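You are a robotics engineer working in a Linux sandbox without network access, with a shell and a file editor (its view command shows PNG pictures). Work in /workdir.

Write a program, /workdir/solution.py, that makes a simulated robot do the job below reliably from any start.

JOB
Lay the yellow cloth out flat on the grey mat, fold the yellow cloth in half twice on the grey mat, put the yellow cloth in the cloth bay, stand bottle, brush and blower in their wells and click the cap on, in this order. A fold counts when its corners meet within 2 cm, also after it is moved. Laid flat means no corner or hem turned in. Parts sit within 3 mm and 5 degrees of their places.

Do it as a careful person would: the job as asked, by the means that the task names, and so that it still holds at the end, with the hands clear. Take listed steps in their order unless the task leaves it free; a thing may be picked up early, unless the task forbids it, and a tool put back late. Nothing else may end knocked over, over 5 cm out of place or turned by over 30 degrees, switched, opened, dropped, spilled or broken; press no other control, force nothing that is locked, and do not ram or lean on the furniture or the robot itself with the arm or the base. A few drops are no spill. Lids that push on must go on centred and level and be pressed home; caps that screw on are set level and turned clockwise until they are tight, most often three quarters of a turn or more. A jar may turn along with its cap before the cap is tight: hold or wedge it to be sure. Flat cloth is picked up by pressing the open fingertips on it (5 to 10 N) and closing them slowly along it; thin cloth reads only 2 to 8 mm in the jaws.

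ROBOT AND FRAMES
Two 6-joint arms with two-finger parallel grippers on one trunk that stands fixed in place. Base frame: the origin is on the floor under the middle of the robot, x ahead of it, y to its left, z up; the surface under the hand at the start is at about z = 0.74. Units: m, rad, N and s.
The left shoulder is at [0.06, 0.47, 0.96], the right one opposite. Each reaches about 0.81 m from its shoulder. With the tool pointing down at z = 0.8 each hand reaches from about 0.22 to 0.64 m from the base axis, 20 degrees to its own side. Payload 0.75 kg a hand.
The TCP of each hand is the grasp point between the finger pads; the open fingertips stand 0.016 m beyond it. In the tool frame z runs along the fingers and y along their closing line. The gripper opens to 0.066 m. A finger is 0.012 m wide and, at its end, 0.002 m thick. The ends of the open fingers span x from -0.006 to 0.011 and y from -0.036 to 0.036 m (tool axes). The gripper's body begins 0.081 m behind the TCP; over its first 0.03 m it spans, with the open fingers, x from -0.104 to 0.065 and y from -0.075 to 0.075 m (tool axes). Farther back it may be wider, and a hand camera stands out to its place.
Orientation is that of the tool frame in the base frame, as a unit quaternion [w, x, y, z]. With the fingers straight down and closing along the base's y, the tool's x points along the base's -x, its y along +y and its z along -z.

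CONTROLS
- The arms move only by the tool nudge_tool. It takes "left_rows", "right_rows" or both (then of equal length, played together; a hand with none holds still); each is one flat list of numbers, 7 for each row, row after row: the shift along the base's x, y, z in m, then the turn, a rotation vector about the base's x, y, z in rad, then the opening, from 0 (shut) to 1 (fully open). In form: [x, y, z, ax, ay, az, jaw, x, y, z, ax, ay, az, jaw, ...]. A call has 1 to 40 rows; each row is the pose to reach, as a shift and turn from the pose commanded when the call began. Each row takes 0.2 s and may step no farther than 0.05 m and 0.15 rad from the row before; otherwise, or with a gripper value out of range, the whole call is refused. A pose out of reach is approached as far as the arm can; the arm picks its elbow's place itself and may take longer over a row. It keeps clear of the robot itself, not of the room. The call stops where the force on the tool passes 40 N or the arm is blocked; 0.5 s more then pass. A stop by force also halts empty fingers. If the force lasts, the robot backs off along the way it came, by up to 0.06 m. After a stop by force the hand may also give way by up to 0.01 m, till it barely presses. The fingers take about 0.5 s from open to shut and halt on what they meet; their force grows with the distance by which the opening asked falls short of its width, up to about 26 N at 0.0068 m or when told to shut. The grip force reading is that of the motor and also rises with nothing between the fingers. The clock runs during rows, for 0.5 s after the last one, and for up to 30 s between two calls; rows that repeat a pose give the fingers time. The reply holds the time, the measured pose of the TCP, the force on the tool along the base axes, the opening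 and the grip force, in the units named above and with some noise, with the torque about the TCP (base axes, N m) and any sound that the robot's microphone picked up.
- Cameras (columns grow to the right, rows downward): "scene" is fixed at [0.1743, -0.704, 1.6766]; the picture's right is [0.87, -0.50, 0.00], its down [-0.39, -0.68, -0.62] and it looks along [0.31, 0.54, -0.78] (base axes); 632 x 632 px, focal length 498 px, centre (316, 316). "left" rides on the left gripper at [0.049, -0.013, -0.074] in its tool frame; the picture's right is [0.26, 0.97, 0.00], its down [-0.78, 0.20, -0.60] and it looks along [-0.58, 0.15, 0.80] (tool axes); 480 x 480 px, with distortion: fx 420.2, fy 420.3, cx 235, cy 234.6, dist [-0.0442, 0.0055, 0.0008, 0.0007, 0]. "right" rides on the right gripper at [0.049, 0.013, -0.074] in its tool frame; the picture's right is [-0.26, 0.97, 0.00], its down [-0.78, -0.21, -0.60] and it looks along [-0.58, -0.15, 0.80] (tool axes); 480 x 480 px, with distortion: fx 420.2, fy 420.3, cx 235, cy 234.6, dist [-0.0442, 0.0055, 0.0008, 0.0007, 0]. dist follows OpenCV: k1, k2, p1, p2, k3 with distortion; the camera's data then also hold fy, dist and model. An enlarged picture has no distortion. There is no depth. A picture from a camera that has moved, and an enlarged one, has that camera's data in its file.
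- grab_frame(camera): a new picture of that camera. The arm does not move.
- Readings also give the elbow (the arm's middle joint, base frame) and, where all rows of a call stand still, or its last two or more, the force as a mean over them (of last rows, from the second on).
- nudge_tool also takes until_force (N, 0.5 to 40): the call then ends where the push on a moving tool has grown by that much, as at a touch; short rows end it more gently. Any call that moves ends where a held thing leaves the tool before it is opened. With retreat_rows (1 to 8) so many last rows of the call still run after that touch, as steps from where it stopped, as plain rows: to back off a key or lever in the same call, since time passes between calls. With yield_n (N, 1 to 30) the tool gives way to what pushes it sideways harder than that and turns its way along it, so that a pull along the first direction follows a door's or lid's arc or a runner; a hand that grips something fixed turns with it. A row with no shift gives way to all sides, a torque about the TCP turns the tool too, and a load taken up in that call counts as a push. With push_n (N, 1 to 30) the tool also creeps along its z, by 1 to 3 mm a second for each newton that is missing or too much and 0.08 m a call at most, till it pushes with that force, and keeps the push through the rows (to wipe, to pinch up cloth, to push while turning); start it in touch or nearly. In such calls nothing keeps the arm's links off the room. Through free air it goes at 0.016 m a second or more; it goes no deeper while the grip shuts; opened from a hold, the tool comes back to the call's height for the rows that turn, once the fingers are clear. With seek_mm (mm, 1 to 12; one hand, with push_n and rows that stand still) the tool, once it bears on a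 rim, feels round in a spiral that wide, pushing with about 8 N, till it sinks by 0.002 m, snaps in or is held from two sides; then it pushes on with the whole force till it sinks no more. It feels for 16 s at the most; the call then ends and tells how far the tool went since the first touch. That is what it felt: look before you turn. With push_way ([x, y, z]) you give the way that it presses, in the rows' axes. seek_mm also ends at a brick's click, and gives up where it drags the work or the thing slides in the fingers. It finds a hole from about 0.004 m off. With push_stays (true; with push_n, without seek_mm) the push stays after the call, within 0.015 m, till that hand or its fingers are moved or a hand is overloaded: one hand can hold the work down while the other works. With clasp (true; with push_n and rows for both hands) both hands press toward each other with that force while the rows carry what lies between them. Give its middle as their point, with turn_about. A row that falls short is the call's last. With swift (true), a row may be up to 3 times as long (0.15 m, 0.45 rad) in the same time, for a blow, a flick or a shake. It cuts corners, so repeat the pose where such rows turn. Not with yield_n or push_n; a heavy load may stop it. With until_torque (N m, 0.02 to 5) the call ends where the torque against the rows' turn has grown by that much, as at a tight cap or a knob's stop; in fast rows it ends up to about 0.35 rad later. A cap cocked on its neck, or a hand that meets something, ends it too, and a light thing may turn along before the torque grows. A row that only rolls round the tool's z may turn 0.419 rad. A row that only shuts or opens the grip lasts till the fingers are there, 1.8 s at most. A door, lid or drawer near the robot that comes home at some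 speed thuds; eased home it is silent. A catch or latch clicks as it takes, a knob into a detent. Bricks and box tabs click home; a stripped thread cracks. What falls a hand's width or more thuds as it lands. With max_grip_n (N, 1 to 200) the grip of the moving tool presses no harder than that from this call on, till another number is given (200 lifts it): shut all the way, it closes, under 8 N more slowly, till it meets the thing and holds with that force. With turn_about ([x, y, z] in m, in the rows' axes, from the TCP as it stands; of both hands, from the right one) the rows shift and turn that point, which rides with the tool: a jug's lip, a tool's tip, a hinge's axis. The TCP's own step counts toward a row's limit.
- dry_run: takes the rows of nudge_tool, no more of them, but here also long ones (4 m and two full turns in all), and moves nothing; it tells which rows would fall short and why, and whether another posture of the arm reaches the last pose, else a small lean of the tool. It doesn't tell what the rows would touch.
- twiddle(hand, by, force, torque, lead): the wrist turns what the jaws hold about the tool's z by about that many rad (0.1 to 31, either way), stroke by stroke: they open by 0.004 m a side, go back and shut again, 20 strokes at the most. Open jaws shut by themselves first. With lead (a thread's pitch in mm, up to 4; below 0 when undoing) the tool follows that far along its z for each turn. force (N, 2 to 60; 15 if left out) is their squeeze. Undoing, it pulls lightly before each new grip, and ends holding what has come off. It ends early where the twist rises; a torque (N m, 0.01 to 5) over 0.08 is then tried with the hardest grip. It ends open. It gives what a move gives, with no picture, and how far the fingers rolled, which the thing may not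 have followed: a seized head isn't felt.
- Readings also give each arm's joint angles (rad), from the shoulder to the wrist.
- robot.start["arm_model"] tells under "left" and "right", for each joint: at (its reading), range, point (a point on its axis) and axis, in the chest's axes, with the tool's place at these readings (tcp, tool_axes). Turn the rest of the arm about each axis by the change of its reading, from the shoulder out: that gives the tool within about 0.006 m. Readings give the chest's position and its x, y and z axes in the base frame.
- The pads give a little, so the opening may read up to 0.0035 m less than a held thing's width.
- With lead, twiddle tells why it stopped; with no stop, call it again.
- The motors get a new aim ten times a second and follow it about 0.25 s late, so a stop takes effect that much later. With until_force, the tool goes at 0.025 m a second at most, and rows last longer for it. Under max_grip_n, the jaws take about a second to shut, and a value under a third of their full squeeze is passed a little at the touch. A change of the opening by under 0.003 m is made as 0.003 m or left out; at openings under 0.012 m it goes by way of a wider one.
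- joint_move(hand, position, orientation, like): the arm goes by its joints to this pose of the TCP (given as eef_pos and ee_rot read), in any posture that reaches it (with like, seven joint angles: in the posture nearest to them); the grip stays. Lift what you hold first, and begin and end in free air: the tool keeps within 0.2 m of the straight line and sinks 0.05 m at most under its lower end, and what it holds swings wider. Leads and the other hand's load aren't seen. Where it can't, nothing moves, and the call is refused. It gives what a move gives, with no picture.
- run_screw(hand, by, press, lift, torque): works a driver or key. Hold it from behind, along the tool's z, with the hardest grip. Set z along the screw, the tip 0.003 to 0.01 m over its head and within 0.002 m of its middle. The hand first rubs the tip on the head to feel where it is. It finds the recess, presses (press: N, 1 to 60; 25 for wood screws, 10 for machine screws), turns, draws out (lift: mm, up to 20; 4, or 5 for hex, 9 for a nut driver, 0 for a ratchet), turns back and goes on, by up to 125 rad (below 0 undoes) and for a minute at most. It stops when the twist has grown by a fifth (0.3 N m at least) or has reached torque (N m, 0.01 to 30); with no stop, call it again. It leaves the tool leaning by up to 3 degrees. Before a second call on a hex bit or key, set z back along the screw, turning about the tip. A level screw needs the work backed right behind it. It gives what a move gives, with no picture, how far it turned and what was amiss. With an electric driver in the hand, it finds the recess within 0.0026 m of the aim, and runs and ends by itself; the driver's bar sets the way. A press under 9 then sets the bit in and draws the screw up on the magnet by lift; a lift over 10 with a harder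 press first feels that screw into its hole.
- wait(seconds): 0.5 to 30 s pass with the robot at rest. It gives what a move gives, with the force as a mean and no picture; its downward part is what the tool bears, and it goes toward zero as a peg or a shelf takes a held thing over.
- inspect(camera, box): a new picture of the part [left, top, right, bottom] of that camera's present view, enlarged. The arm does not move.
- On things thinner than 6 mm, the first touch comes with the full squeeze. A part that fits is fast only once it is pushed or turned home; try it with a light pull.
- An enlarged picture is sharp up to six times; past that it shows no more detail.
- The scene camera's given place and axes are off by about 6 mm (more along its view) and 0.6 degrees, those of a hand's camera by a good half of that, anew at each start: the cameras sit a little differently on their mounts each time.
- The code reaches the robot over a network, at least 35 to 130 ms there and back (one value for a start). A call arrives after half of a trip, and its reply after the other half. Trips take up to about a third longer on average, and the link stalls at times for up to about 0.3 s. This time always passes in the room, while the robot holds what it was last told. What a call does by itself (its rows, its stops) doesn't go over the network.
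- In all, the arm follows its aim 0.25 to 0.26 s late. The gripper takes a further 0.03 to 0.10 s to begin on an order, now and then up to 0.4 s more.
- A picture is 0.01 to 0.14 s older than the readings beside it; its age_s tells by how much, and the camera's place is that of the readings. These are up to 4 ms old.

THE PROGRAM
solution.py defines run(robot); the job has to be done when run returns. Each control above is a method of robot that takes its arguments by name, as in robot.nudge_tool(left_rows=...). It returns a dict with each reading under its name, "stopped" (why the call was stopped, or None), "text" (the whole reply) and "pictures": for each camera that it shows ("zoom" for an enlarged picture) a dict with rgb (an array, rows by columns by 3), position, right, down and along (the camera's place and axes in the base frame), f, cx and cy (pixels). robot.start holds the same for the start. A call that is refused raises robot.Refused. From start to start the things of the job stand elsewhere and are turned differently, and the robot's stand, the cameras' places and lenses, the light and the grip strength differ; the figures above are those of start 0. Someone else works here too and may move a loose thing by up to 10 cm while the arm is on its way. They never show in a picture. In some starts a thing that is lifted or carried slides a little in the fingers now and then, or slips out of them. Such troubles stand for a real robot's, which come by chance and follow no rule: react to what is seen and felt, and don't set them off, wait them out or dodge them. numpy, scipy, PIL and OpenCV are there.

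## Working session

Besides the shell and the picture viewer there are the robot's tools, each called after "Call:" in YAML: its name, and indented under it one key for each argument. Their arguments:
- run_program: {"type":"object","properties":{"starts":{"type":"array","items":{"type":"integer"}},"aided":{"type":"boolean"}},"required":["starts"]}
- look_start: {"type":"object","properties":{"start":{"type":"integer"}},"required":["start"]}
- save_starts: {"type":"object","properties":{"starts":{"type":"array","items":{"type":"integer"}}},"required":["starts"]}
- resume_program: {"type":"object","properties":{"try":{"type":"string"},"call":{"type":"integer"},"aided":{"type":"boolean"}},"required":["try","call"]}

Start 0 reads:
clock: 0.0
left_eef_pos: [0.2888, 0.0295, 1.0438]
left_ee_rot: [-0.003, 0.0, 1.0, 0.006]
left_wrist_force: [-0.4, 0.9, -0.6]
left_torque: [-0.02, -0.02, -0.01]
left_opening: 0.066
left_grasp_force: 0.1
left_joint angles: [1.093, 0.536, 0.0, 0.846, 0.0, 1.773, 1.091]
left_elbow: [0.1541, 0.2891, 1.1879]
right_eef_pos: [0.3643, -0.3288, 1.0875]
right_ee_rot: [-0.005, -0.001, 1.0, -0.002]
right_wrist_force: [0.7, 0.0, 0.4]
right_torque: [-0.04, 0.02, 0.01]
right_opening: 0.066
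right_grasp_force: 0.1
right_joint angles: [0.435, -0.07, 0.0, 1.56, 0.002, 1.662, 0.431]
right_elbow: [0.095, -0.4538, 1.263]
chest position: [0.0001, -0.0001, 0.9601]
chest axes: [[1.0, 0.0, 0.0], [0.0, 1.0, 0.0], [0.0, 0.0, 1.0]]
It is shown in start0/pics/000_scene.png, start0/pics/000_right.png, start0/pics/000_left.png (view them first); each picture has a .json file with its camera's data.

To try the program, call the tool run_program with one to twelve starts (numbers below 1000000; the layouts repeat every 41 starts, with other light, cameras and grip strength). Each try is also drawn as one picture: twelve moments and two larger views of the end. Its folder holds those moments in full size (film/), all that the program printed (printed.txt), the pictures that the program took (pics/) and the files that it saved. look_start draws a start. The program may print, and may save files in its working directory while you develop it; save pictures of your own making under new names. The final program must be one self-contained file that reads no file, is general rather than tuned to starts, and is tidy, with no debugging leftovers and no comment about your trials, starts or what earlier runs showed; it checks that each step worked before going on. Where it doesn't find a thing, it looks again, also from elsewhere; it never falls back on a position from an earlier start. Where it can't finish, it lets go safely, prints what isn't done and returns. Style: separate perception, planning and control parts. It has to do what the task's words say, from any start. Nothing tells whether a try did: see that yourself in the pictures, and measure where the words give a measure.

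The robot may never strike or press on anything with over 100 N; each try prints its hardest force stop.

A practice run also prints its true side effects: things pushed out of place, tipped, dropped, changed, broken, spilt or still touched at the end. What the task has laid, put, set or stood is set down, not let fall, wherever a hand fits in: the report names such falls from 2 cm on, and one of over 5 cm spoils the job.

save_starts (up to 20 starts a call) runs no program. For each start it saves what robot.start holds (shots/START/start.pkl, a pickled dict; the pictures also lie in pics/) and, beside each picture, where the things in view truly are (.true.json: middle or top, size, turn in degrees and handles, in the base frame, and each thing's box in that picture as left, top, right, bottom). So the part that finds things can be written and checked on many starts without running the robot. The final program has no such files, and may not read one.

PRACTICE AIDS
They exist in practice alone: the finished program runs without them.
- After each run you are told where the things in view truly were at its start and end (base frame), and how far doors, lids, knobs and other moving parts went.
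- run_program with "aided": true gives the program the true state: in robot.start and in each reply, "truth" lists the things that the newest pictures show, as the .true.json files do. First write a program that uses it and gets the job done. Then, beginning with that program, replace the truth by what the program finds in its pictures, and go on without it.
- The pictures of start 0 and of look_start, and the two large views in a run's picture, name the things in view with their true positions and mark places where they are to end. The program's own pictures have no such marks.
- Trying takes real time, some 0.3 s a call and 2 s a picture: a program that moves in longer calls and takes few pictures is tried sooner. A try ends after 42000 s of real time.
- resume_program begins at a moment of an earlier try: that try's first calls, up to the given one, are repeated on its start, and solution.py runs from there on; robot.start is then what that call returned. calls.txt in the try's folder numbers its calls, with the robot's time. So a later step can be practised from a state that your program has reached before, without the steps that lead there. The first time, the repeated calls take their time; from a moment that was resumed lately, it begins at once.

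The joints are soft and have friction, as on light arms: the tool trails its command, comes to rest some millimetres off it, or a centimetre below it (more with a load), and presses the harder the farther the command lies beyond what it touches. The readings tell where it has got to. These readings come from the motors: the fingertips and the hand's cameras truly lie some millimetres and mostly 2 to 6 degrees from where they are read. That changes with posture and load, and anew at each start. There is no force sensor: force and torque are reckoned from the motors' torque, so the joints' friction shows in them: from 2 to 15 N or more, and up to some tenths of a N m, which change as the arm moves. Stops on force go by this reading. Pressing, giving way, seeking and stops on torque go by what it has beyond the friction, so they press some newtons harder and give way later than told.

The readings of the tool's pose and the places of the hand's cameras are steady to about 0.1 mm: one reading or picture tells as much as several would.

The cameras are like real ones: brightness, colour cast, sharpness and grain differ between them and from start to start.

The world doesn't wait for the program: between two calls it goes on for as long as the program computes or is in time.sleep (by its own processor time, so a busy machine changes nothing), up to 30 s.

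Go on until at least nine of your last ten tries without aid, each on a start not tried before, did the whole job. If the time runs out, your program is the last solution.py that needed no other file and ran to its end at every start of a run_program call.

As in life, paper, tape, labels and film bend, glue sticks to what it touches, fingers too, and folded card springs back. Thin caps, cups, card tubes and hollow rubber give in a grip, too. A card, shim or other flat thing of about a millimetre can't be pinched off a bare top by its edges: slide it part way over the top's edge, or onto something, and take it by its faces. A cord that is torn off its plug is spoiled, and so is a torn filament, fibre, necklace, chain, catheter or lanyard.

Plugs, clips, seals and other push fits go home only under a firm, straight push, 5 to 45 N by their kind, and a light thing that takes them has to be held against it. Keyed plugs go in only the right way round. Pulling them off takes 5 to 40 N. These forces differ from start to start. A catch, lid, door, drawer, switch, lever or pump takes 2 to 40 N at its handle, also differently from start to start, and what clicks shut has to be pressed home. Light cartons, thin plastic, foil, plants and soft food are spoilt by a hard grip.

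```bash
cd /workdir; ls -laR . | head -50; nproc; free -g; python3 -V; python3 -c "import numpy, scipy, cv2, PIL; print(numpy.__version__, scipy.__version__, cv2.__version__, PIL.__version__)"; pip list 2>/dev/null
```

```text
.:
total 16
drwxr-xr-x  4 agent agent 4096 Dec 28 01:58 .
drwxr-xr-x 22 root  root  4096 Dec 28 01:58 ..
drwxr-xr-x  2 agent agent 4096 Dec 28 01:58 pics
drwxr-xr-x  3 agent agent 4096 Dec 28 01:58 start0

./pics:
total 8
drwxr-xr-x 2 agent agent 4096 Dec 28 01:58 .
drwxr-xr-x 4 agent agent 4096 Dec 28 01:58 ..

./start0:
total 12
drwxr-xr-x 3 agent agent 4096 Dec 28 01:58 .
drwxr-xr-x 4 agent agent 4096 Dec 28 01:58 ..
drwxr-xr-x 2 agent agent 4096 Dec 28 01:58 pics

./start0/pics:
total 1224
drwxr-xr-x 2 agent agent   4096 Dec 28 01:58 .
drwxr-xr-x 3 agent agent   4096 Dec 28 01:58 ..
-rw-r--r-- 1 agent agent    274 Jan  1  1970 000_left.json
-rw-r--r-- 1 agent agent 327556 Jan  1  1970 000_left.png
-rw-r--r-- 1 agent agent    278 Jan  1  1970 000_right.json
-rw-r--r-- 1 agent agent 306437 Jan  1  1970 000_right.png
-rw-r--r-- 1 agent agent    197 Jan  1  1970 000_scene.json
-rw-r--r-- 1 agent agent 597773 Jan  1  1970 000_scene.png
2
               total        used        free      shared  buff/cache   available
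Mem:               3           0           3           0           0           3
Swap:              0           0           0
Python 3.13.15
2.3.5 1.16.1 4.12.0 12.3.0
```

View /workdir/start0/pics/000_scene.png

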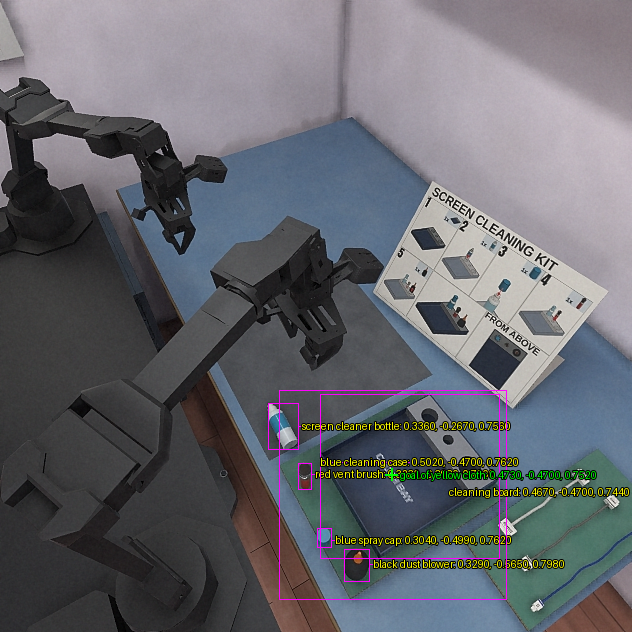

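View /workdir/start0/pics/000_right.png

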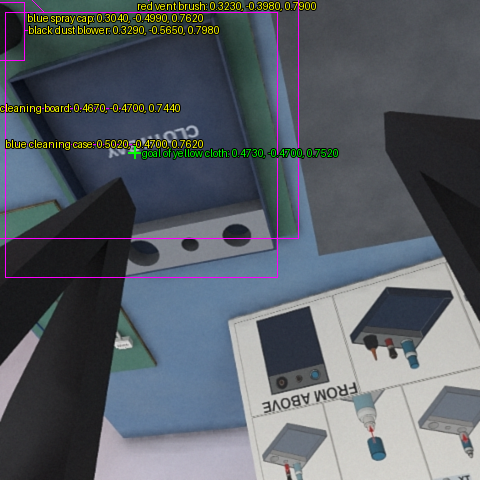

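View /workdir/start0/pics/000_left.png

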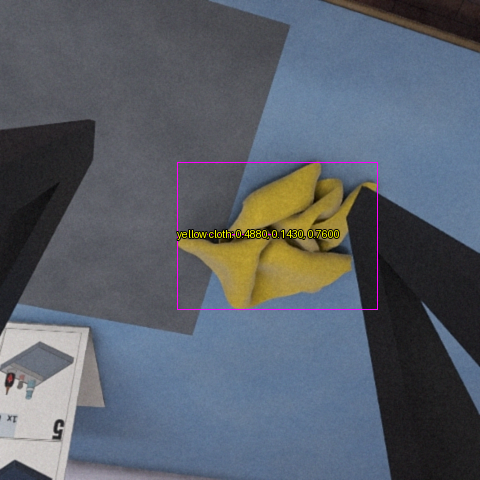

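Call:
save_starts:
  starts: [0,1,2,3,4,5,6,7,8,9,10,11,12,13,14,15,16,17,18,19]

```text
shots/0: start.pkl, pics/000_scene.true.json, pics/000_right.true.json, pics/000_left.true.json
shots/1: start.pkl, pics/000_scene.true.json, pics/000_right.true.json, pics/000_left.true.json
shots/2: start.pkl, pics/000_scene.true.json, pics/000_right.true.json, pics/000_left.true.json
shots/3: start.pkl, pics/000_scene.true.json, pics/000_right.true.json, pics/000_left.true.json
shots/4: start.pkl, pics/000_scene.true.json, pics/000_right.true.json, pics/000_left.true.json
shots/5: start.pkl, pics/000_scene.true.json, pics/000_right.true.json, pics/000_left.true.json
shots/6: start.pkl, pics/000_scene.true.json, pics/000_right.true.json, pics/000_left.true.json
shots/7: start.pkl, pics/000_scene.true.json, pics/000_right.true.json, pics/000_left.true.json
shots/8: start.pkl, pics/000_scene.true.json, pics/000_right.true.json, pics/000_left.true.json
shots/9: start.pkl, pics/000_scene.true.json, pics/000_right.true.json, pics/000_left.true.json
shots/10: start.pkl, pics/000_scene.true.json, pics/000_right.true.json, pics/000_left.true.json
shots/11: start.pkl, pics/000_scene.true.json, pics/000_right.true.json, pics/000_left.true.json
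shots/12: start.pkl, pics/000_scene.true.json, pics/000_right.true.json, pics/000_left.true.json
shots/13: start.pkl, pics/000_scene.true.json, pics/000_right.true.json, pics/000_left.true.json
shots/14: start.pkl, pics/000_scene.true.json, pics/000_right.true.json, pics/000_left.true.json
shots/15: start.pkl, pics/000_scene.true.json, pics/000_right.true.json, pics/000_left.true.json
shots/16: start.pkl, pics/000_scene.true.json, pics/000_right.true.json, pics/000_left.true.json
shots/17: start.pkl, pics/000_scene.true.json, pics/000_right.true.json, pics/000_left.true.json
shots/18: start.pkl, pics/000_scene.true.json, pics/000_right.true.json, pics/000_left.true.json
shots/19: start.pkl, pics/000_scene.true.json, pics/000_right.true.json, pics/000_left.true.json
```

```bash
cd /workdir; cat start0/pics/*.json; ls -R shots | head -40
```

```text
{"position": [0.2408, 0.0155, 1.1172], "right": [-0.2561, 0.9666, 0.0139], "down": [0.7792, 0.198, 0.5947], "along": [0.572, 0.1631, -0.8038], "f": 420.2, "cx": 235.0, "cy": 234.6, "fy": 420.3, "dist": [-0.0442, 0.0055, 0.0008, 0.0007, 0], "model": "radial", "age_s": 0.018}{"position": [0.3165, -0.3163, 1.1616], "right": [0.2543, 0.9671, -0.0061], "down": [0.783, -0.2022, 0.5883], "along": [0.5677, -0.1544, -0.8086], "f": 420.2, "cx": 235.0, "cy": 234.6, "fy": 420.3, "dist": [-0.0442, 0.0055, 0.0008, 0.0007, 0], "model": "radial", "age_s": 0.048}{"position": [0.1743, -0.704, 1.6766], "right": [0.8688, -0.4951, 0.0], "down": [-0.3878, -0.6804, -0.6218], "along": [0.3079, 0.5403, -0.7831], "f": 498.0, "cx": 316.0, "cy": 316.0, "age_s": 0.07}shots:
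0
1
10
11
12
13
14
15
16
17
18
19
2
3
4
5
6
7
8
9

shots/0:
pics
start.pkl

shots/0/pics:
000_left.json
000_left.png
000_left.true.json
000_right.json
000_right.png
000_right.true.json
000_scene.json
000_scene.png
000_scene.true.json

shots/1:
pics
start.pkl
```

```bash
cd /workdir; for c in scene left right; do cat shots/0/pics/000_$c.true.json; echo; echo; done; python3 -c "
import pickle
s=pickle.load(open('shots/0/start.pkl','rb'))
for k,v in s.items():
    if k=='pictures':
        for c,p in v.items(): print(c,{a:(b if a!='rgb' else b.shape) for a,b in p.items()})
    else: print(k,repr(v))
"
```

```text
{"time_s": 0.0, "things": [{"name": "yellow cloth", "centre": [0.488, 0.143, 0.76], "corners": [[0.402, 0.215, 0.747], [0.524, 0.035, 0.741], [0.536, 0.032, 0.741], [0.519, 0.241, 0.741]], "top_z": 0.8, "own_corners": [[0.402, 0.215, 0.747], [0.42, 0.145, 0.741], [0.536, 0.032, 0.741], [0.519, 0.241, 0.741]], "lies_open": 0.21}, {"name": "cloth bay", "top": [0.473, -0.47, 0.752], "size": [0.196, 0.194], "yaw": -90.0}, {"name": "screen cleaner bottle", "centre": [0.336, -0.267, 0.756], "size": [0.032, 0.031, 0.102], "yaw": 178.0, "tilt": 90, "foot_top_z": [0.734, 0.778], "box": [268, 403, 298, 449]}, {"name": "red vent brush", "centre": [0.323, -0.398, 0.79], "size": [0.024, 0.023, 0.084], "yaw": -38.0, "tilt": 0, "foot_top_z": [0.748, 0.832], "box": [298, 463, 311, 489]}, {"name": "black dust blower", "centre": [0.329, -0.565, 0.798], "size": [0.04, 0.039, 0.1], "yaw": -90.0, "tilt": 0, "foot_top_z": [0.748, 0.848], "box": [344, 549, 369, 581]}, {"name": "blue spray cap", "centre": [0.304, -0.499, 0.762], "size": [0.024, 0.024, 0.028], "yaw": 94.0, "tilt": 0, "foot_top_z": [0.748, 0.776], "box": [317, 528, 331, 547]}, {"name": "cleaning board", "centre": [0.467,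 -0.47, 0.744], "size": [0.26, 0.34, 0.008], "yaw": -90.0, "tilt": 0, "foot_top_z": [0.74, 0.748], "box": [279, 390, 506, 599]}, {"name": "blue cleaning case", "centre": [0.502, -0.47, 0.762], "size": [0.206, 0.262, 0.028], "yaw": -90.0, "tilt": 0, "foot_top_z": [0.748, 0.776], "box": [320, 394, 499, 558]}]}

{"time_s": 0.0, "things": [{"name": "yellow cloth", "centre": [0.488, 0.143, 0.76], "corners": [[0.402, 0.215, 0.747], [0.524, 0.035, 0.741], [0.536, 0.032, 0.741], [0.519, 0.241, 0.741]], "top_z": 0.8, "own_corners": [[0.402, 0.215, 0.747], [0.42, 0.145, 0.741], [0.536, 0.032, 0.741], [0.519, 0.241, 0.741]], "lies_open": 0.21, "box": [177, 162, 377, 309]}, {"name": "cloth bay", "top": [0.473, -0.47, 0.752], "size": [0.196, 0.194], "yaw": -90.0}, {"name": "screen cleaner bottle", "centre": [0.336, -0.267, 0.756], "size": [0.032, 0.031, 0.102], "yaw": 178.0, "tilt": 90, "foot_top_z": [0.734, 0.778]}, {"name": "red vent brush", "centre": [0.323, -0.398, 0.79], "size": [0.024, 0.023, 0.084], "yaw": -38.0, "tilt": 0, "foot_top_z": [0.748, 0.832]}, {"name": "black dust blower", "centre": [0.329, -0.565, 0.798], "size": [0.04, 0.039, 0.1], "yaw": -90.0, "tilt": 0, "foot_top_z": [0.748, 0.848]}, {"name": "blue spray cap", "centre": [0.304, -0.499, 0.762], "size": [0.024, 0.024, 0.028], "yaw": 94.0, "tilt": 0, "foot_top_z": [0.748, 0.776]}, {"name": "cleaning board", "centre": [0.467, -0.47, 0.744], "size": [0.26, 0.34, 0.008], "yaw": -90.0, "tilt": 0, "foot_top_z": [0.74, 0.748]}, {"name": "blue cleaning case", "centre": [0.502, -0.47, 0.762], "size": [0.206, 0.262, 0.028], "yaw": -90.0, "tilt": 0, "foot_top_z": [0.748, 0.776]}]}

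{"time_s": 0.0, "things": [{"name": "yellow cloth", "centre": [0.488, 0.143, 0.76], "corners": [[0.402, 0.215, 0.747], [0.524, 0.035, 0.741], [0.536, 0.032, 0.741], [0.519, 0.241, 0.741]], "top_z": 0.8, "own_corners": [[0.402, 0.215, 0.747], [0.42, 0.145, 0.741], [0.536, 0.032, 0.741], [0.519, 0.241, 0.741]], "lies_open": 0.21}, {"name": "cloth bay", "top": [0.473, -0.47, 0.752], "size": [0.196, 0.194], "yaw": -90.0}, {"name": "screen cleaner bottle", "centre": [0.336, -0.267, 0.756], "size": [0.032, 0.031, 0.102], "yaw": 178.0, "tilt": 90, "foot_top_z": [0.734, 0.778]}, {"name": "red vent brush", "centre": [0.323, -0.398, 0.79], "size": [0.024, 0.023, 0.084], "yaw": -38.0, "tilt": 0, "foot_top_z": [0.748, 0.832], "box": [137, -16, 160, -10]}, {"name": "black dust blower", "centre": [0.329, -0.565, 0.798], "size": [0.04, 0.039, 0.1], "yaw": -90.0, "tilt": 0, "foot_top_z": [0.748, 0.848], "box": [-14, 2, 24, 60]}, {"name": "blue spray cap", "centre": [0.304, -0.499, 0.762], "size": [0.024, 0.024, 0.028], "yaw": 94.0, "tilt": 0, "foot_top_z": [0.748, 0.776], "box": [27, -14, 62, -5]}, {"name": "cleaning board", "centre": [0.467, -0.47, 0.744], "size": [0.26, 0.34, 0.008], "yaw": -90.0, "tilt": 0, "foot_top_z": [0.74, 0.748], "box": [-16, -16, 298, 238]}, {"name": "blue cleaning case", "centre": [0.502, -0.47, 0.762], "size": [0.206, 0.262, 0.028], "yaw": -90.0, "tilt": 0, "foot_top_z": [0.748, 0.776], "box": [5, 12, 277, 277]}]}

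stopped None
text 'clock: 0.0\nleft_eef_pos: [0.2888, 0.0295, 1.0438]\nleft_ee_rot: [-0.003, 0.0, 1.0, 0.006]\nleft_wrist_force: [-0.4, 0.9, -0.6]\nleft_torque: [-0.02, -0.02, -0.01]\nleft_opening: 0.066\nleft_grasp_force: 0.1\nleft_joint angles: [1.093, 0.536, 0.0, 0.846, 0.0, 1.773, 1.091]\nleft_elbow: [0.1541, 0.2891, 1.1879]\nright_eef_pos: [0.3643, -0.3288, 1.0875]\nright_ee_rot: [-0.005, -0.001, 1.0, -0.002]\nright_wrist_force: [0.7, 0.0, 0.4]\nright_torque: [-0.04, 0.02, 0.01]\nright_opening: 0.066\nright_grasp_force: 0.1\nright_joint angles: [0.435, -0.07, 0.0, 1.56, 0.002, 1.662, 0.431]\nright_elbow: [0.095, -0.4538, 1.263]\nchest position: [0.0001, -0.0001, 0.9601]\nchest axes: [[1.0, 0.0, 0.0], [0.0, 1.0, 0.0], [0.0, 0.0, 1.0]]'
clock 0.0
left_eef_pos [0.2888, 0.0295, 1.0438]
left_ee_rot [-0.003, 0.0, 1.0, 0.006]
left_wrist_force [-0.4, 0.9, -0.6]
left_torque [-0.02, -0.02, -0.01]
left_opening 0.066
left_grasp_force 0.1
left_joint angles [1.093, 0.536, 0.0, 0.846, 0.0, 1.773, 1.091]
left_elbow [0.1541, 0.2891, 1.1879]
right_eef_pos [0.3643, -0.3288, 1.0875]
right_ee_rot [-0.005, -0.001, 1.0, -0.002]
right_wrist_force [0.7, 0.0, 0.4]
right_torque [-0.04, 0.02, 0.01]
right_opening 0.066
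right_grasp_force 0.1
right_joint angles [0.435, -0.07, 0.0, 1.56, 0.002, 1.662, 0.431]
right_elbow [0.095, -0.4538, 1.263]
chest position [0.0001, -0.0001, 0.9601]
chest axes [[1.0, 0.0, 0.0], [0.0, 1.0, 0.0], [0.0, 0.0, 1.0]]
scene {'position': array([ 0.1743, -0.704 ,  1.6766]), 'right': array([ 0.8688, -0.4951,  0.    ]), 'down': array([-0.3878, -0.6804, -0.6218]), 'along': array([ 0.3079,  0.5403, -0.7831]), 'f': 498.0, 'cx': 316.0, 'cy': 316.0, 'age_s': 0.07, 'rgb': (632, 632, 3)}
right {'position': array([ 0.3165, -0.3163,  1.1616]), 'right': array([ 0.2543,  0.9671, -0.0061]), 'down': array([ 0.783 , -0.2022,  0.5883]), 'along': array([ 0.5677, -0.1544, -0.8086]), 'f': 420.2, 'cx': 235.0, 'cy': 234.6, 'fy': 420.3, 'dist': array([-0.0442,  0.0055,  0.0008,  0.0007,  0.    ]), 'model': 'radial', 'age_s': 0.048, 'rgb': (480, 480, 3)}
left {'position': array([0.2408, 0.0155, 1.1172]), 'right': array([-0.2561,  0.9666,  0.0139]), 'down': array([0.7792, 0.198 , 0.5947]), 'along': array([ 0.572 ,  0.1631, -0.8038]), 'f': 420.2, 'cx': 235.0, 'cy': 234.6, 'fy': 420.3, 'dist': array([-0.0442,  0.0055,  0.0008,  0.0007,  0.    ]), 'model': 'radial', 'age_s': 0.018, 'rgb': (480, 480, 3)}
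arm_model {'left': {'at': [1.09188, 0.53599, 0.0, 0.84683, -0.0007, 1.77308, 1.09066], 'range': [[-3.05433, 3.05433], [-1.81514, 1.22173], [0.0, 0.0], [0.03491, 3.10669], [-3.05433, 3.05433], [-1.8326, 2.19911], [-3.05433, 3.05433]], 'point': [[0.06, 0.47, -0.0481], [0.06, 0.47, 0.0], [0.06, 0.47, 0.0], [0.1542, 0.2886, 0.2275], [0.2447, 0.1142, 0.2649], [0.29, 0.027, 0.2836], [0.2893, 0.0284, 0.1789]], 'axis': [[0.0, 0.0, -1.0], [0.8875, 0.4607, 0.0], [0.0, 0.0, 0.0], [0.8875, 0.4607, 0.0], [-0.4526, 0.8719, -0.187], [0.8875, 0.4609, 0.0007], [0.0059, -0.0129, 0.9999]], 'slides': [False, False, False, False, False, False, False], 'tcp': [0.2889, 0.0296, 0.0839], 'tool_axes': [[-1.0, 0.0004, 0.0051], [0.0005, 0.9999, 0.0129], [-0.0051, 0.0129, -0.9999]]}, 'right': {'at': [0.43389, -0.06946, 0.0, 1.56085, 0.00192, 1.66173, 0.43197], 'range': [[-3.05433, 3.05433], [-1.81514, 1.22173], [0.0, 0.0], [0.03491, 3.10669], [-3.05433, 3.05433], [-1.8326, 2.19911], [-3.05433, 3.05433]], 'point': [[0.06, -0.47, -0.0481], [0.06, -0.47, 0.0], [0.06, -0.47, 0.0], [0.095, -0.4538, 0.3034], [0.2759, -0.37, 0.3193], [0.3664, -0.328, 0.3272], [0.3652, -0.3284, 0.2225]], 'axis': [[0.0, 0.0, 1.0], [-0.4204, 0.9073, 0.0], [0.0, 0.0, 0.0], [-0.4204, 0.9073, 0.0], [0.9045, 0.4191, 0.0793], [-0.4206, 0.9073, 0.0019], [-0.0112, -0.0031, -0.9999]], 'slides': [False, False, False, False, False, False, False], 'tcp': [0.3642, -0.3287, 0.1275], 'tool_axes': [[-0.9999, -0.0013, 0.0105], [-0.0013, 1.0, -0.0031], [-0.0104, -0.0031, -0.9999]]}}
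```

Call:
save_starts:
  starts: [20,21,22,23,24,25,26,27,28,29,30,31,32,33,34,35,36,37,38,39]

```text
shots/20: start.pkl, pics/000_scene.true.json, pics/000_right.true.json, pics/000_left.true.json
shots/21: start.pkl, pics/000_scene.true.json, pics/000_right.true.json, pics/000_left.true.json
shots/22: start.pkl, pics/000_scene.true.json, pics/000_right.true.json, pics/000_left.true.json
shots/23: start.pkl, pics/000_scene.true.json, pics/000_right.true.json, pics/000_left.true.json
shots/24: start.pkl, pics/000_scene.true.json, pics/000_right.true.json, pics/000_left.true.json
shots/25: start.pkl, pics/000_scene.true.json, pics/000_right.true.json, pics/000_left.true.json
shots/26: start.pkl, pics/000_scene.true.json, pics/000_right.true.json, pics/000_left.true.json
shots/27: start.pkl, pics/000_scene.true.json, pics/000_right.true.json, pics/000_left.true.json
shots/28: start.pkl, pics/000_scene.true.json, pics/000_right.true.json, pics/000_left.true.json
shots/29: start.pkl, pics/000_scene.true.json, pics/000_right.true.json, pics/000_left.true.json
shots/30: start.pkl, pics/000_scene.true.json, pics/000_right.true.json, pics/000_left.true.json
shots/31: start.pkl, pics/000_scene.true.json, pics/000_right.true.json, pics/000_left.true.json
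shots/32: start.pkl, pics/000_scene.true.json, pics/000_right.true.json, pics/000_left.true.json
shots/33: start.pkl, pics/000_scene.true.json, pics/000_right.true.json, pics/000_left.true.json
shots/34: start.pkl, pics/000_scene.true.json, pics/000_right.true.json, pics/000_left.true.json
shots/35: start.pkl, pics/000_scene.true.json, pics/000_right.true.json, pics/000_left.true.json
shots/36: start.pkl, pics/000_scene.true.json, pics/000_right.true.json, pics/000_left.true.json
shots/37: start.pkl, pics/000_scene.true.json, pics/000_right.true.json, pics/000_left.true.json
shots/38: start.pkl, pics/000_scene.true.json, pics/000_right.true.json, pics/000_left.true.json
shots/39: start.pkl, pics/000_scene.true.json, pics/000_right.true.json, pics/000_left.true.json
```

```bash
cd /workdir; mkdir -p dev; cat > dev/montage.py <<'EOF'
import sys
from PIL import Image, ImageDraw
def montage(files, out, cols, size=None, labels=None, crop=None):
    ims=[Image.open(f).convert('RGB') if isinstance(f,str) else Image.fromarray(f) for f in files]
    if crop: ims=[i.crop(crop) for i in ims]
    if size: ims=[i.resize((size,int(size*i.height/i.width)),Image.LANCZOS) for i in ims]
    w=max(i.width for i in ims);h=max(i.height for i in ims)
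    rows=(len(ims)+cols-1)//cols
    M=Image.new('RGB',(cols*w,rows*h))
    for k,i in enumerate(ims):
        d=ImageDraw.Draw(i); t=str(labels[k]) if labels else (files[k].split('/')[-1] if isinstance(files[k],str) else str(k))
        d.rectangle((0,0,6*len(t)+4,12),fill=(0,0,0)); d.text((2,0),t,fill=(255,255,0))
        M.paste(i,((k%cols)*w,(k//cols)*h))
    M.save(out)
if __name__=='__main__':
    montage(sys.argv[4:],sys.argv[1],int(sys.argv[2]),int(sys.argv[3]))
EOF
python3 - <<'EOF'
import sys; sys.path.insert(0,'dev')
from montage import montage
montage([f'shots/{i}/pics/000_scene.png' for i in range(12)],'dev/m1.png',4,480,list(range(12)))
montage([f'shots/{i}/pics/000_left.png' for i in range(20)],'dev/m2.png',5,380,list(range(20)))
import json
for i in range(40):
    t=json.load(open(f'shots/{i}/pics/000_scene.true.json'))['things']
    print(i)
    for x in t:
        if x['name']=='yellow cloth': print('   cloth',x['centre'],x['top_z'],x['lies_open'],x['own_corners'])
        else: print('   ',x['name'][-8:],x.get('centre',x.get('top')),x['size'],x['yaw'],x.get('tilt'),end=';') if i<3 else print('  ',x['name'][-6:],x.get('centre',x.get('top')),x['yaw'],x.get('tilt'),end=';')
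    print()
EOF
```

```text
0
   cloth [0.488, 0.143, 0.76] 0.8 0.21 [[0.402, 0.215, 0.747], [0.42, 0.145, 0.741], [0.536, 0.032, 0.741], [0.519, 0.241, 0.741]]
    loth bay [0.473, -0.47, 0.752] [0.196, 0.194] -90.0 None;    r bottle [0.336, -0.267, 0.756] [0.032, 0.031, 0.102] 178.0 90;    nt brush [0.323, -0.398, 0.79] [0.024, 0.023, 0.084] -38.0 0;    t blower [0.329, -0.565, 0.798] [0.04, 0.039, 0.1] -90.0 0;    pray cap [0.304, -0.499, 0.762] [0.024, 0.024, 0.028] 94.0 0;    ng board [0.467, -0.47, 0.744] [0.26, 0.34, 0.008] -90.0 0;    ing case [0.502, -0.47, 0.762] [0.206, 0.262, 0.028] -90.0 0;
1
   cloth [0.542, 0.27, 0.762] 0.802 0.21 [[0.436, 0.292, 0.75], [0.502, 0.207, 0.741], [0.625, 0.208, 0.741], [0.519, 0.377, 0.741]]
    loth bay [0.473, -0.47, 0.752] [0.196, 0.194] -90.0 None;    r bottle [0.375, -0.262, 0.756] [0.032, 0.031, 0.102] 179.0 90;    nt brush [0.309, -0.464, 0.79] [0.024, 0.023, 0.084] 61.0 0;    t blower [0.337, -0.68, 0.758] [0.04, 0.039, 0.1] -179.0 93;    pray cap [0.321, -0.54, 0.762] [0.024, 0.024, 0.028] -52.0 0;    ing case [0.502, -0.47, 0.762] [0.206, 0.262, 0.028] -90.0 0;    ng board [0.467, -0.47, 0.744] [0.26, 0.34, 0.008] -90.0 0;    ead plug [0.596, -0.643, 0.752] [0.009, 0.027, 0.02] 0.0 90;    leaflet [0.801, -0.159, 0.873] [0.42, 0.193, 0.265] -98.0 0;
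2
   cloth [0.498, 0.123, 0.76] 0.803 0.24 [[0.409, 0.2, 0.75], [0.433, 0.126, 0.741], [0.521, 0.012, 0.742], [0.519, 0.205, 0.752]]
    loth bay [0.473, -0.47, 0.752] [0.196, 0.194] -90.0 None;    r bottle [0.323, -0.343, 0.799] [0.032, 0.031, 0.102] 158.0 0;    nt brush [0.329, -0.498, 0.79] [0.024, 0.023, 0.084] -90.0 0;    t blower [0.329, -0.565, 0.798] [0.04, 0.039, 0.1] -90.0 0;    pray cap [0.329, -0.44, 0.762] [0.024, 0.024, 0.028] -90.0 0;    ng board [0.467, -0.47, 0.744] [0.26, 0.34, 0.008] -90.0 0;    ing case [0.502, -0.47, 0.762] [0.206, 0.262, 0.028] -90.0 0;    ead plug [0.596, -0.643, 0.752] [0.009, 0.027, 0.02] 0.0 90;
3
   cloth [0.528, 0.272, 0.758] 0.799 0.24 [[0.437, 0.341, 0.745], [0.431, 0.246, 0.741], [0.608, 0.191, 0.742], [0.555, 0.381, 0.741]]
   th bay [0.473, -0.42, 0.752] -90.0 None;   bottle [0.318, -0.313, 0.799] 10.0 0;    brush [0.304, -0.456, 0.79] 25.0 0;   blower [0.329, -0.515, 0.798] -90.0 0;   ay cap [0.329, -0.39, 0.762] -90.0 0;    board [0.467, -0.42, 0.744] -90.0 0;   g case [0.502, -0.42, 0.762] -90.0 0;
4
   cloth [0.505, 0.271, 0.76] 0.795 0.2 [[0.425, 0.334, 0.746], [0.443, 0.252, 0.741], [0.537, 0.158, 0.741], [0.524, 0.376, 0.741]]
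   ey mat [0.485, -0.12, 0.74] -90.0 None;   th bay [0.473, -0.47, 0.752] -90.0 None;   bottle [0.306, -0.376, 0.799] 46.0 0;    brush [0.329, -0.498, 0.79] -90.0 0;   blower [0.329, -0.565, 0.798] -90.0 0;   ay cap [0.27, -0.447, 0.752] -90.0 90;    board [0.467, -0.47, 0.744] -90.0 0;   g case [0.502, -0.47, 0.762] -90.0 0;
5
   cloth [0.557, 0.2, 0.76] 0.794 0.23 [[0.459, 0.251, 0.748], [0.493, 0.176, 0.741], [0.633, 0.125, 0.741], [0.574, 0.313, 0.741]]
   ey mat [0.485, -0.12, 0.74] -90.0 None;   th bay [0.473, -0.47, 0.752] -90.0 None;   bottle [0.288, -0.275, 0.756] 1.0 90;    brush [0.31, -0.492, 0.79] 47.0 0;   blower [0.329, -0.565, 0.798] -90.0 0;   ay cap [0.415, -0.321, 0.752] 3.0 90;    board [0.467, -0.47, 0.744] -90.0 0;   g case [0.502, -0.47, 0.762] -90.0 0;   eaflet [0.789, -0.162, 0.873] -84.0 0;
6
   cloth [0.553, 0.305, 0.758] 0.804 0.28 [[0.424, 0.319, 0.754], [0.484, 0.25, 0.743], [0.631, 0.258, 0.742], [0.585, 0.437, 0.741]]
   ey mat [0.485, -0.07, 0.74] -90.0 None;   th bay [0.473, -0.42, 0.752] -90.0 None;   bottle [0.339, -0.218, 0.756] 177.0 90;    brush [0.305, -0.449, 0.79] -112.0 0;   blower [0.335, -0.544, 0.798] 93.0 0;   ay cap [0.329, -0.39, 0.762] -90.0 0;    board [0.467, -0.42, 0.744] -90.0 0;   g case [0.502, -0.42, 0.762] -90.0 0;
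7
   cloth [0.58, 0.338, 0.759] 0.799 0.28 [[0.463, 0.362, 0.747], [0.513, 0.298, 0.741], [0.648, 0.248, 0.742], [0.602, 0.436, 0.741]]
   th bay [0.473, -0.37, 0.752] -90.0 None;   bottle [0.307, -0.289, 0.799] -148.0 0;    brush [0.304, -0.39, 0.79] 98.0 0;   blower [0.328, -0.486, 0.798] -170.0 0;   ay cap [0.329, -0.34, 0.762] -90.0 0;    board [0.467, -0.37, 0.744] -90.0 0;   g case [0.502, -0.37, 0.762] -90.0 0;   d plug [0.596, -0.543, 0.752] 0.0 90;   d plug [0.583, -0.603, 0.752] -2.0 90;Traceback (most recent call last):
  File "<stdin>", line 11, in <module>
KeyError: 'yaw'
```

View /workdir/dev/m1.png

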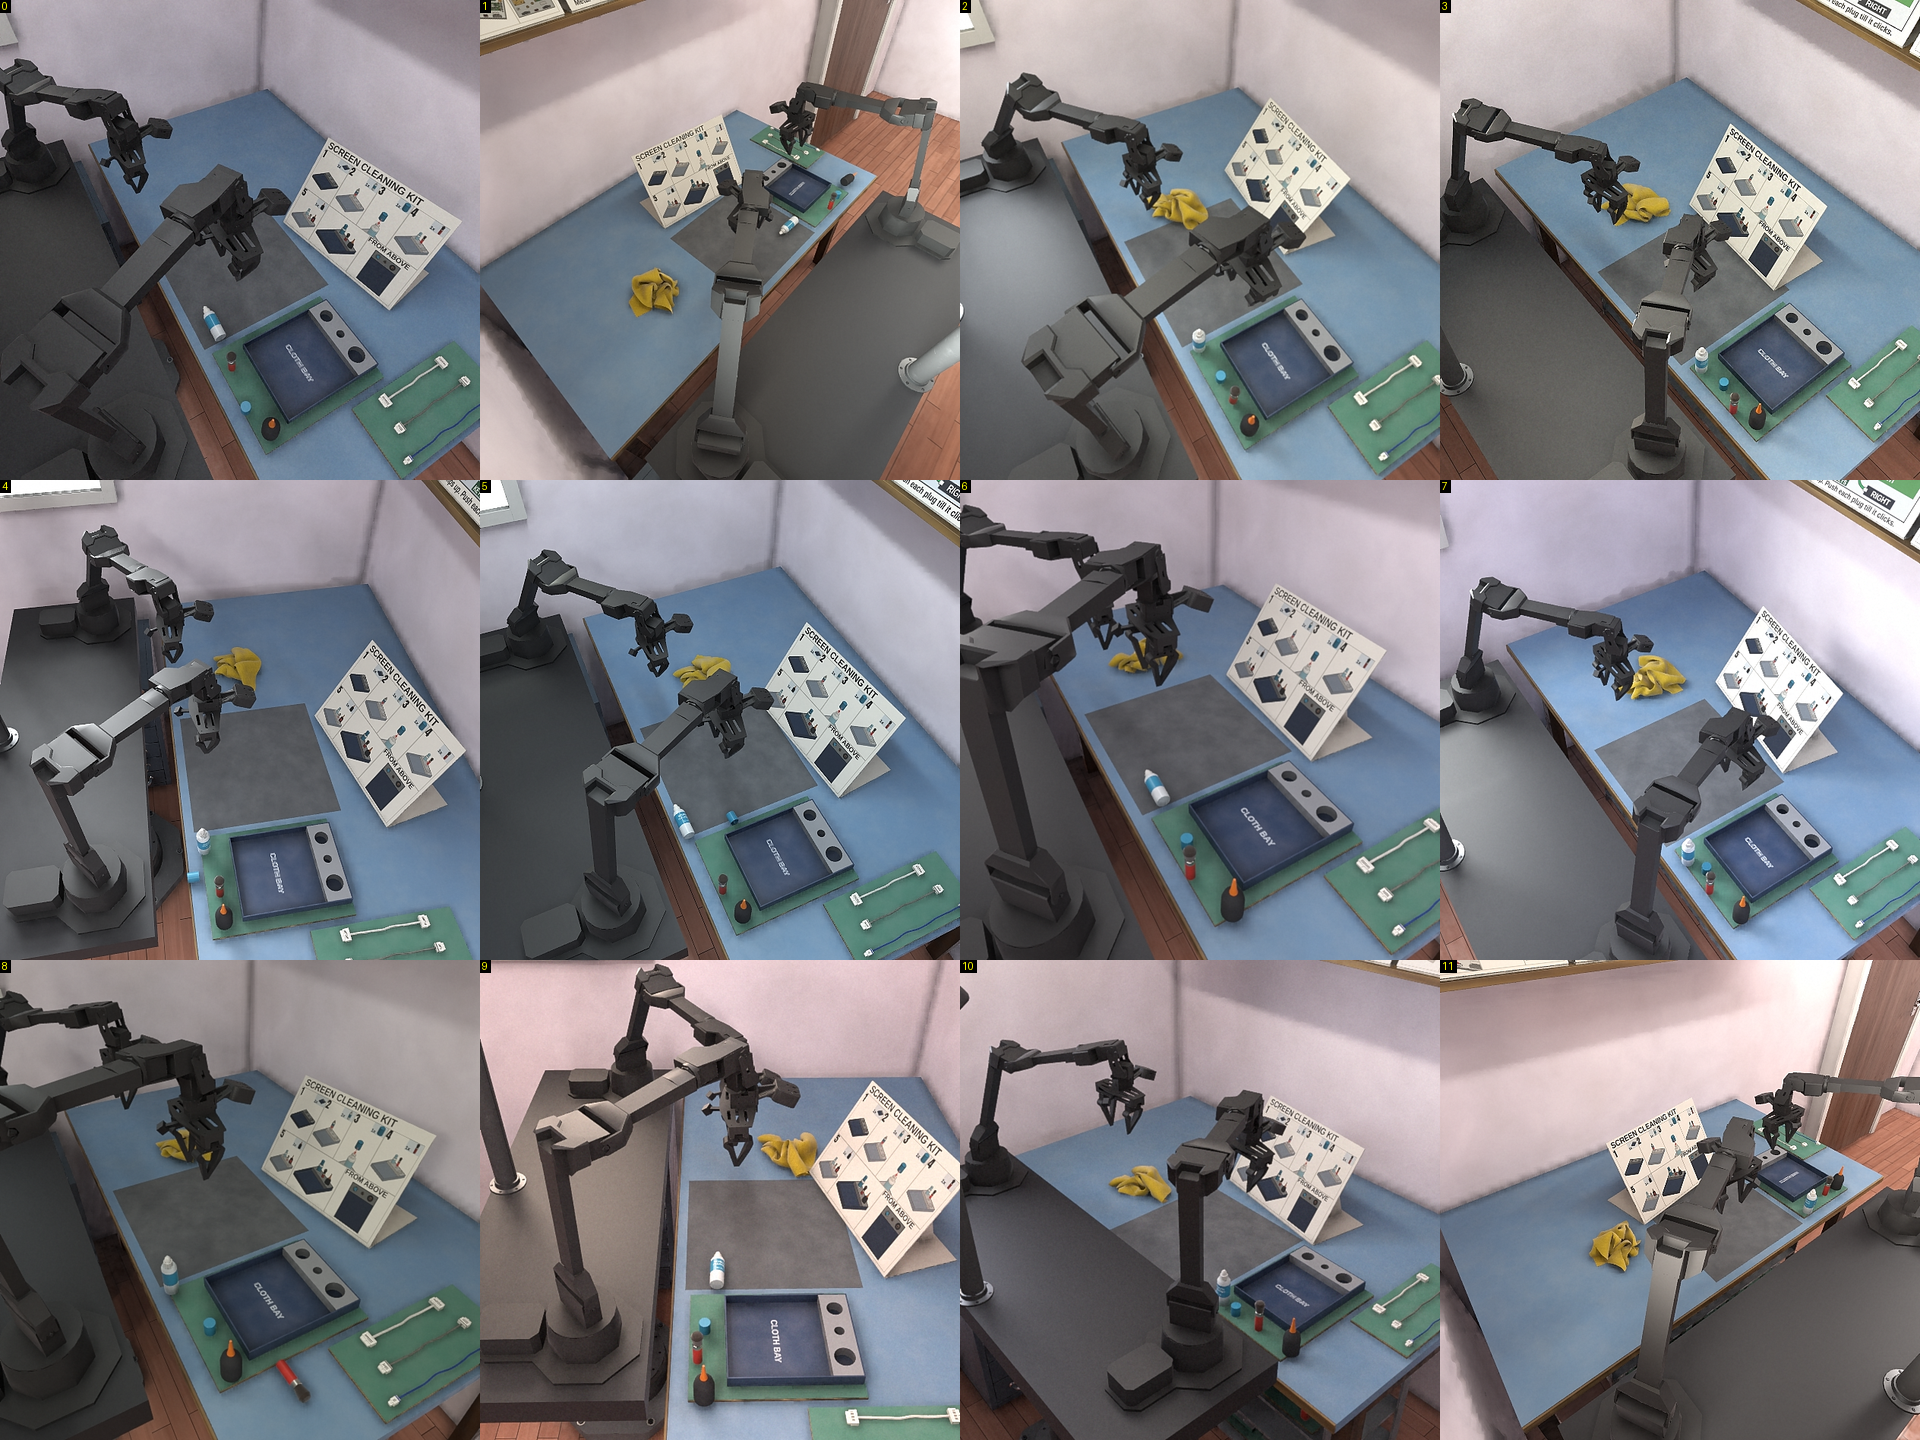

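View /workdir/dev/m2.png

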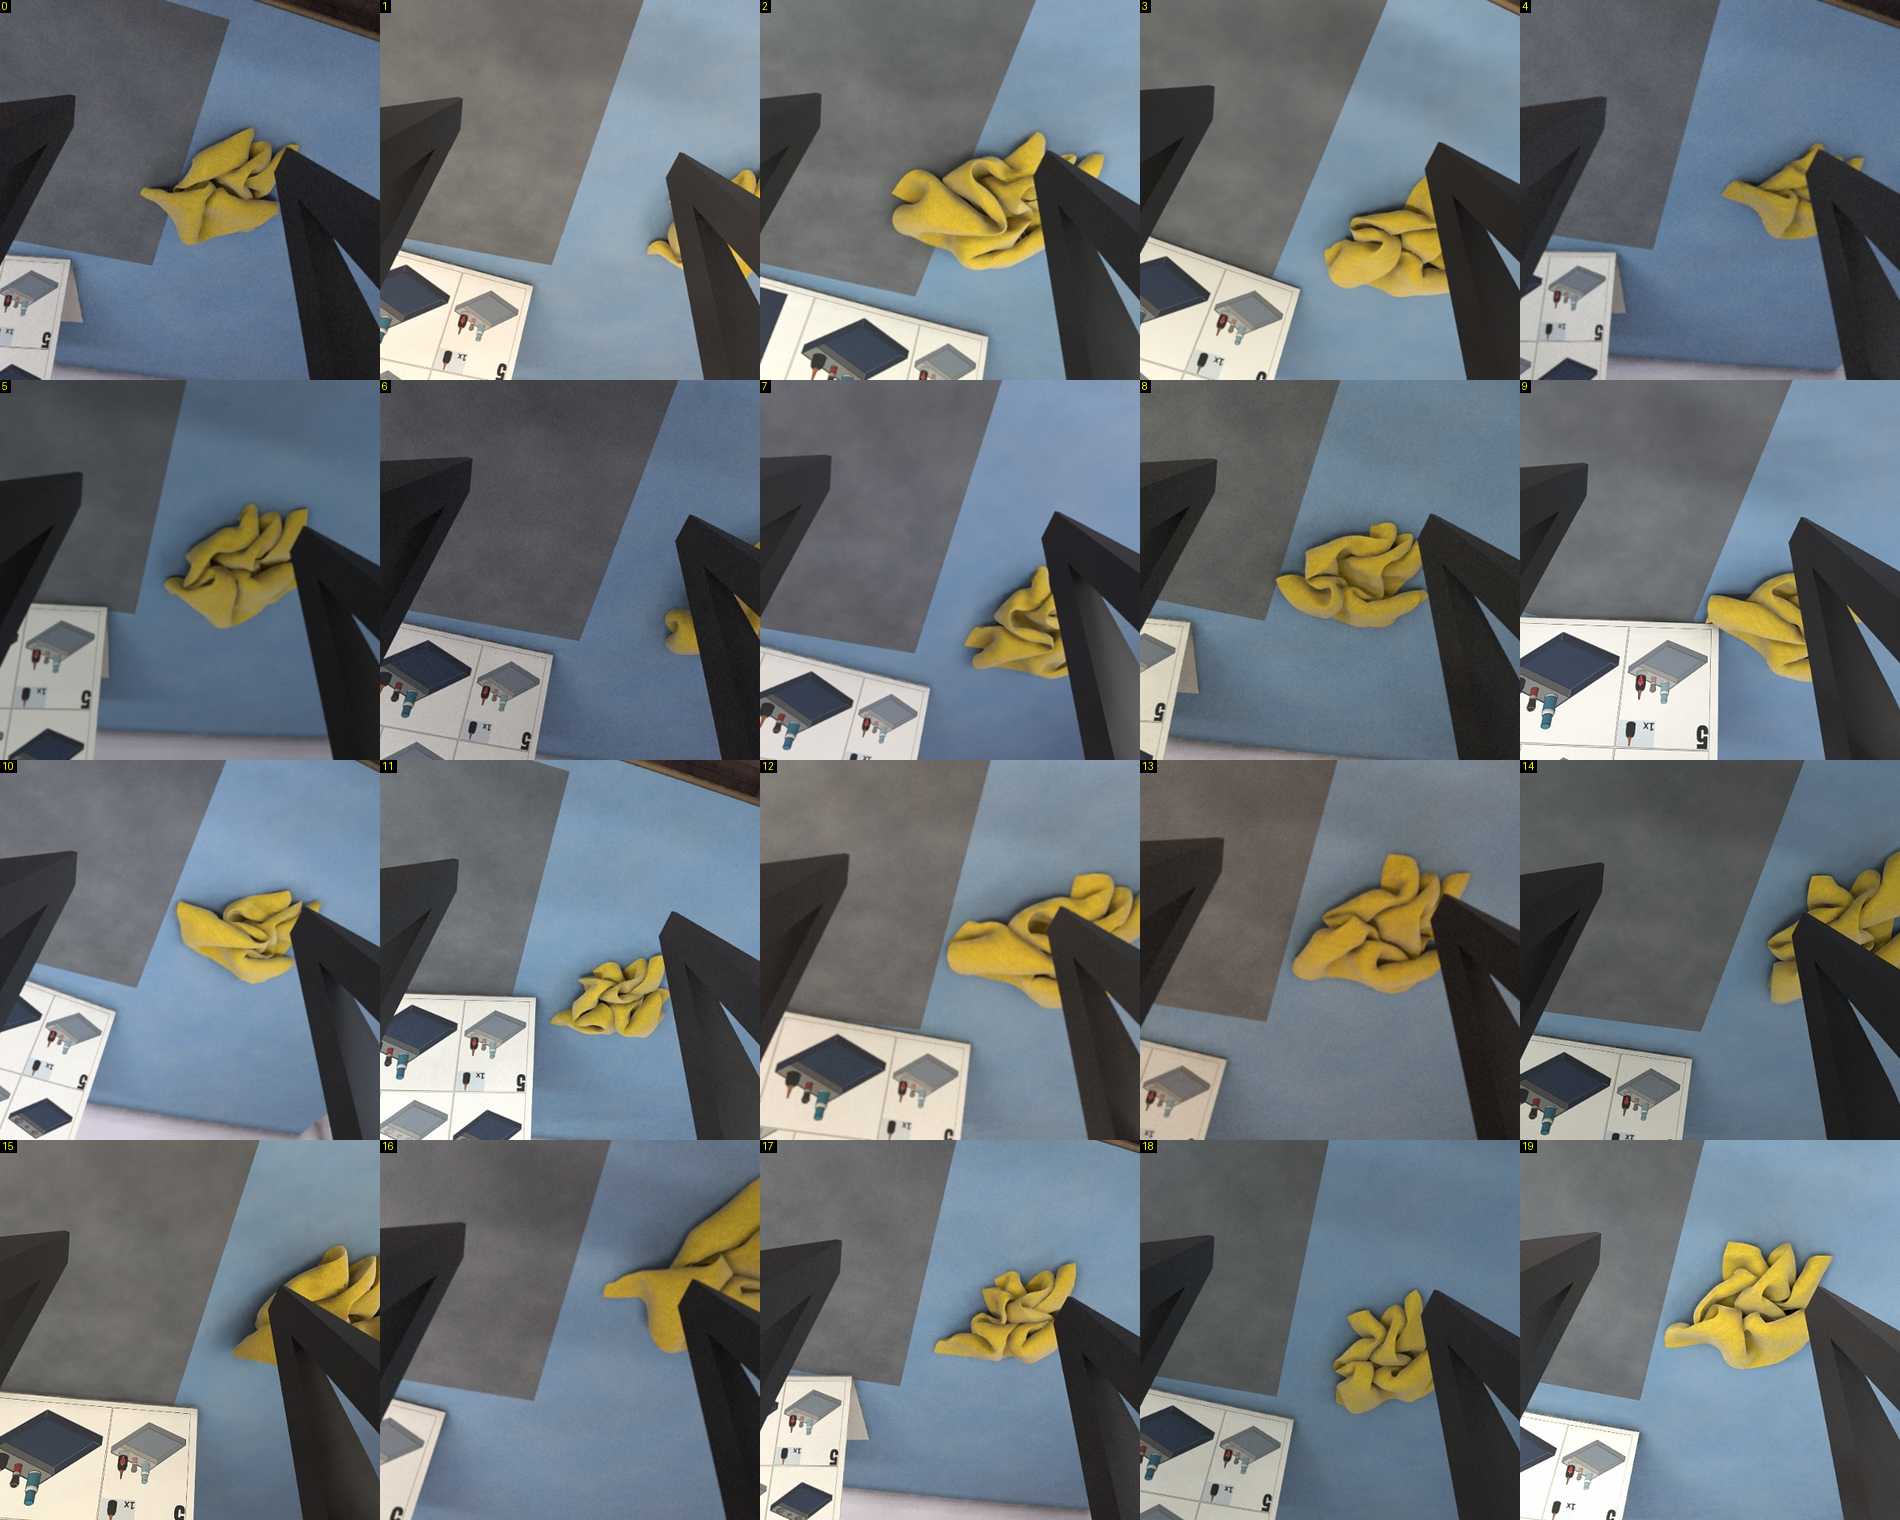

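Call:
save_starts:
  starts: [40,41,42,43,44,45,82,83,1000,2001]

```text
shots/40: start.pkl, pics/000_scene.true.json, pics/000_right.true.json, pics/000_left.true.json
shots/41: start.pkl, pics/000_scene.true.json, pics/000_right.true.json, pics/000_left.true.json
shots/42: start.pkl, pics/000_scene.true.json, pics/000_right.true.json, pics/000_left.true.json
shots/43: start.pkl, pics/000_scene.true.json, pics/000_right.true.json, pics/000_left.true.json
shots/44: start.pkl, pics/000_scene.true.json, pics/000_right.true.json, pics/000_left.true.json
shots/45: start.pkl, pics/000_scene.true.json, pics/000_right.true.json, pics/000_left.true.json
shots/82: start.pkl, pics/000_scene.true.json, pics/000_right.true.json, pics/000_left.true.json
shots/83: start.pkl, pics/000_scene.true.json, pics/000_right.true.json, pics/000_left.true.json
shots/1000: start.pkl, pics/000_scene.true.json, pics/000_right.true.json, pics/000_left.true.json
shots/2001: start.pkl, pics/000_scene.true.json, pics/000_right.true.json, pics/000_left.true.json
```

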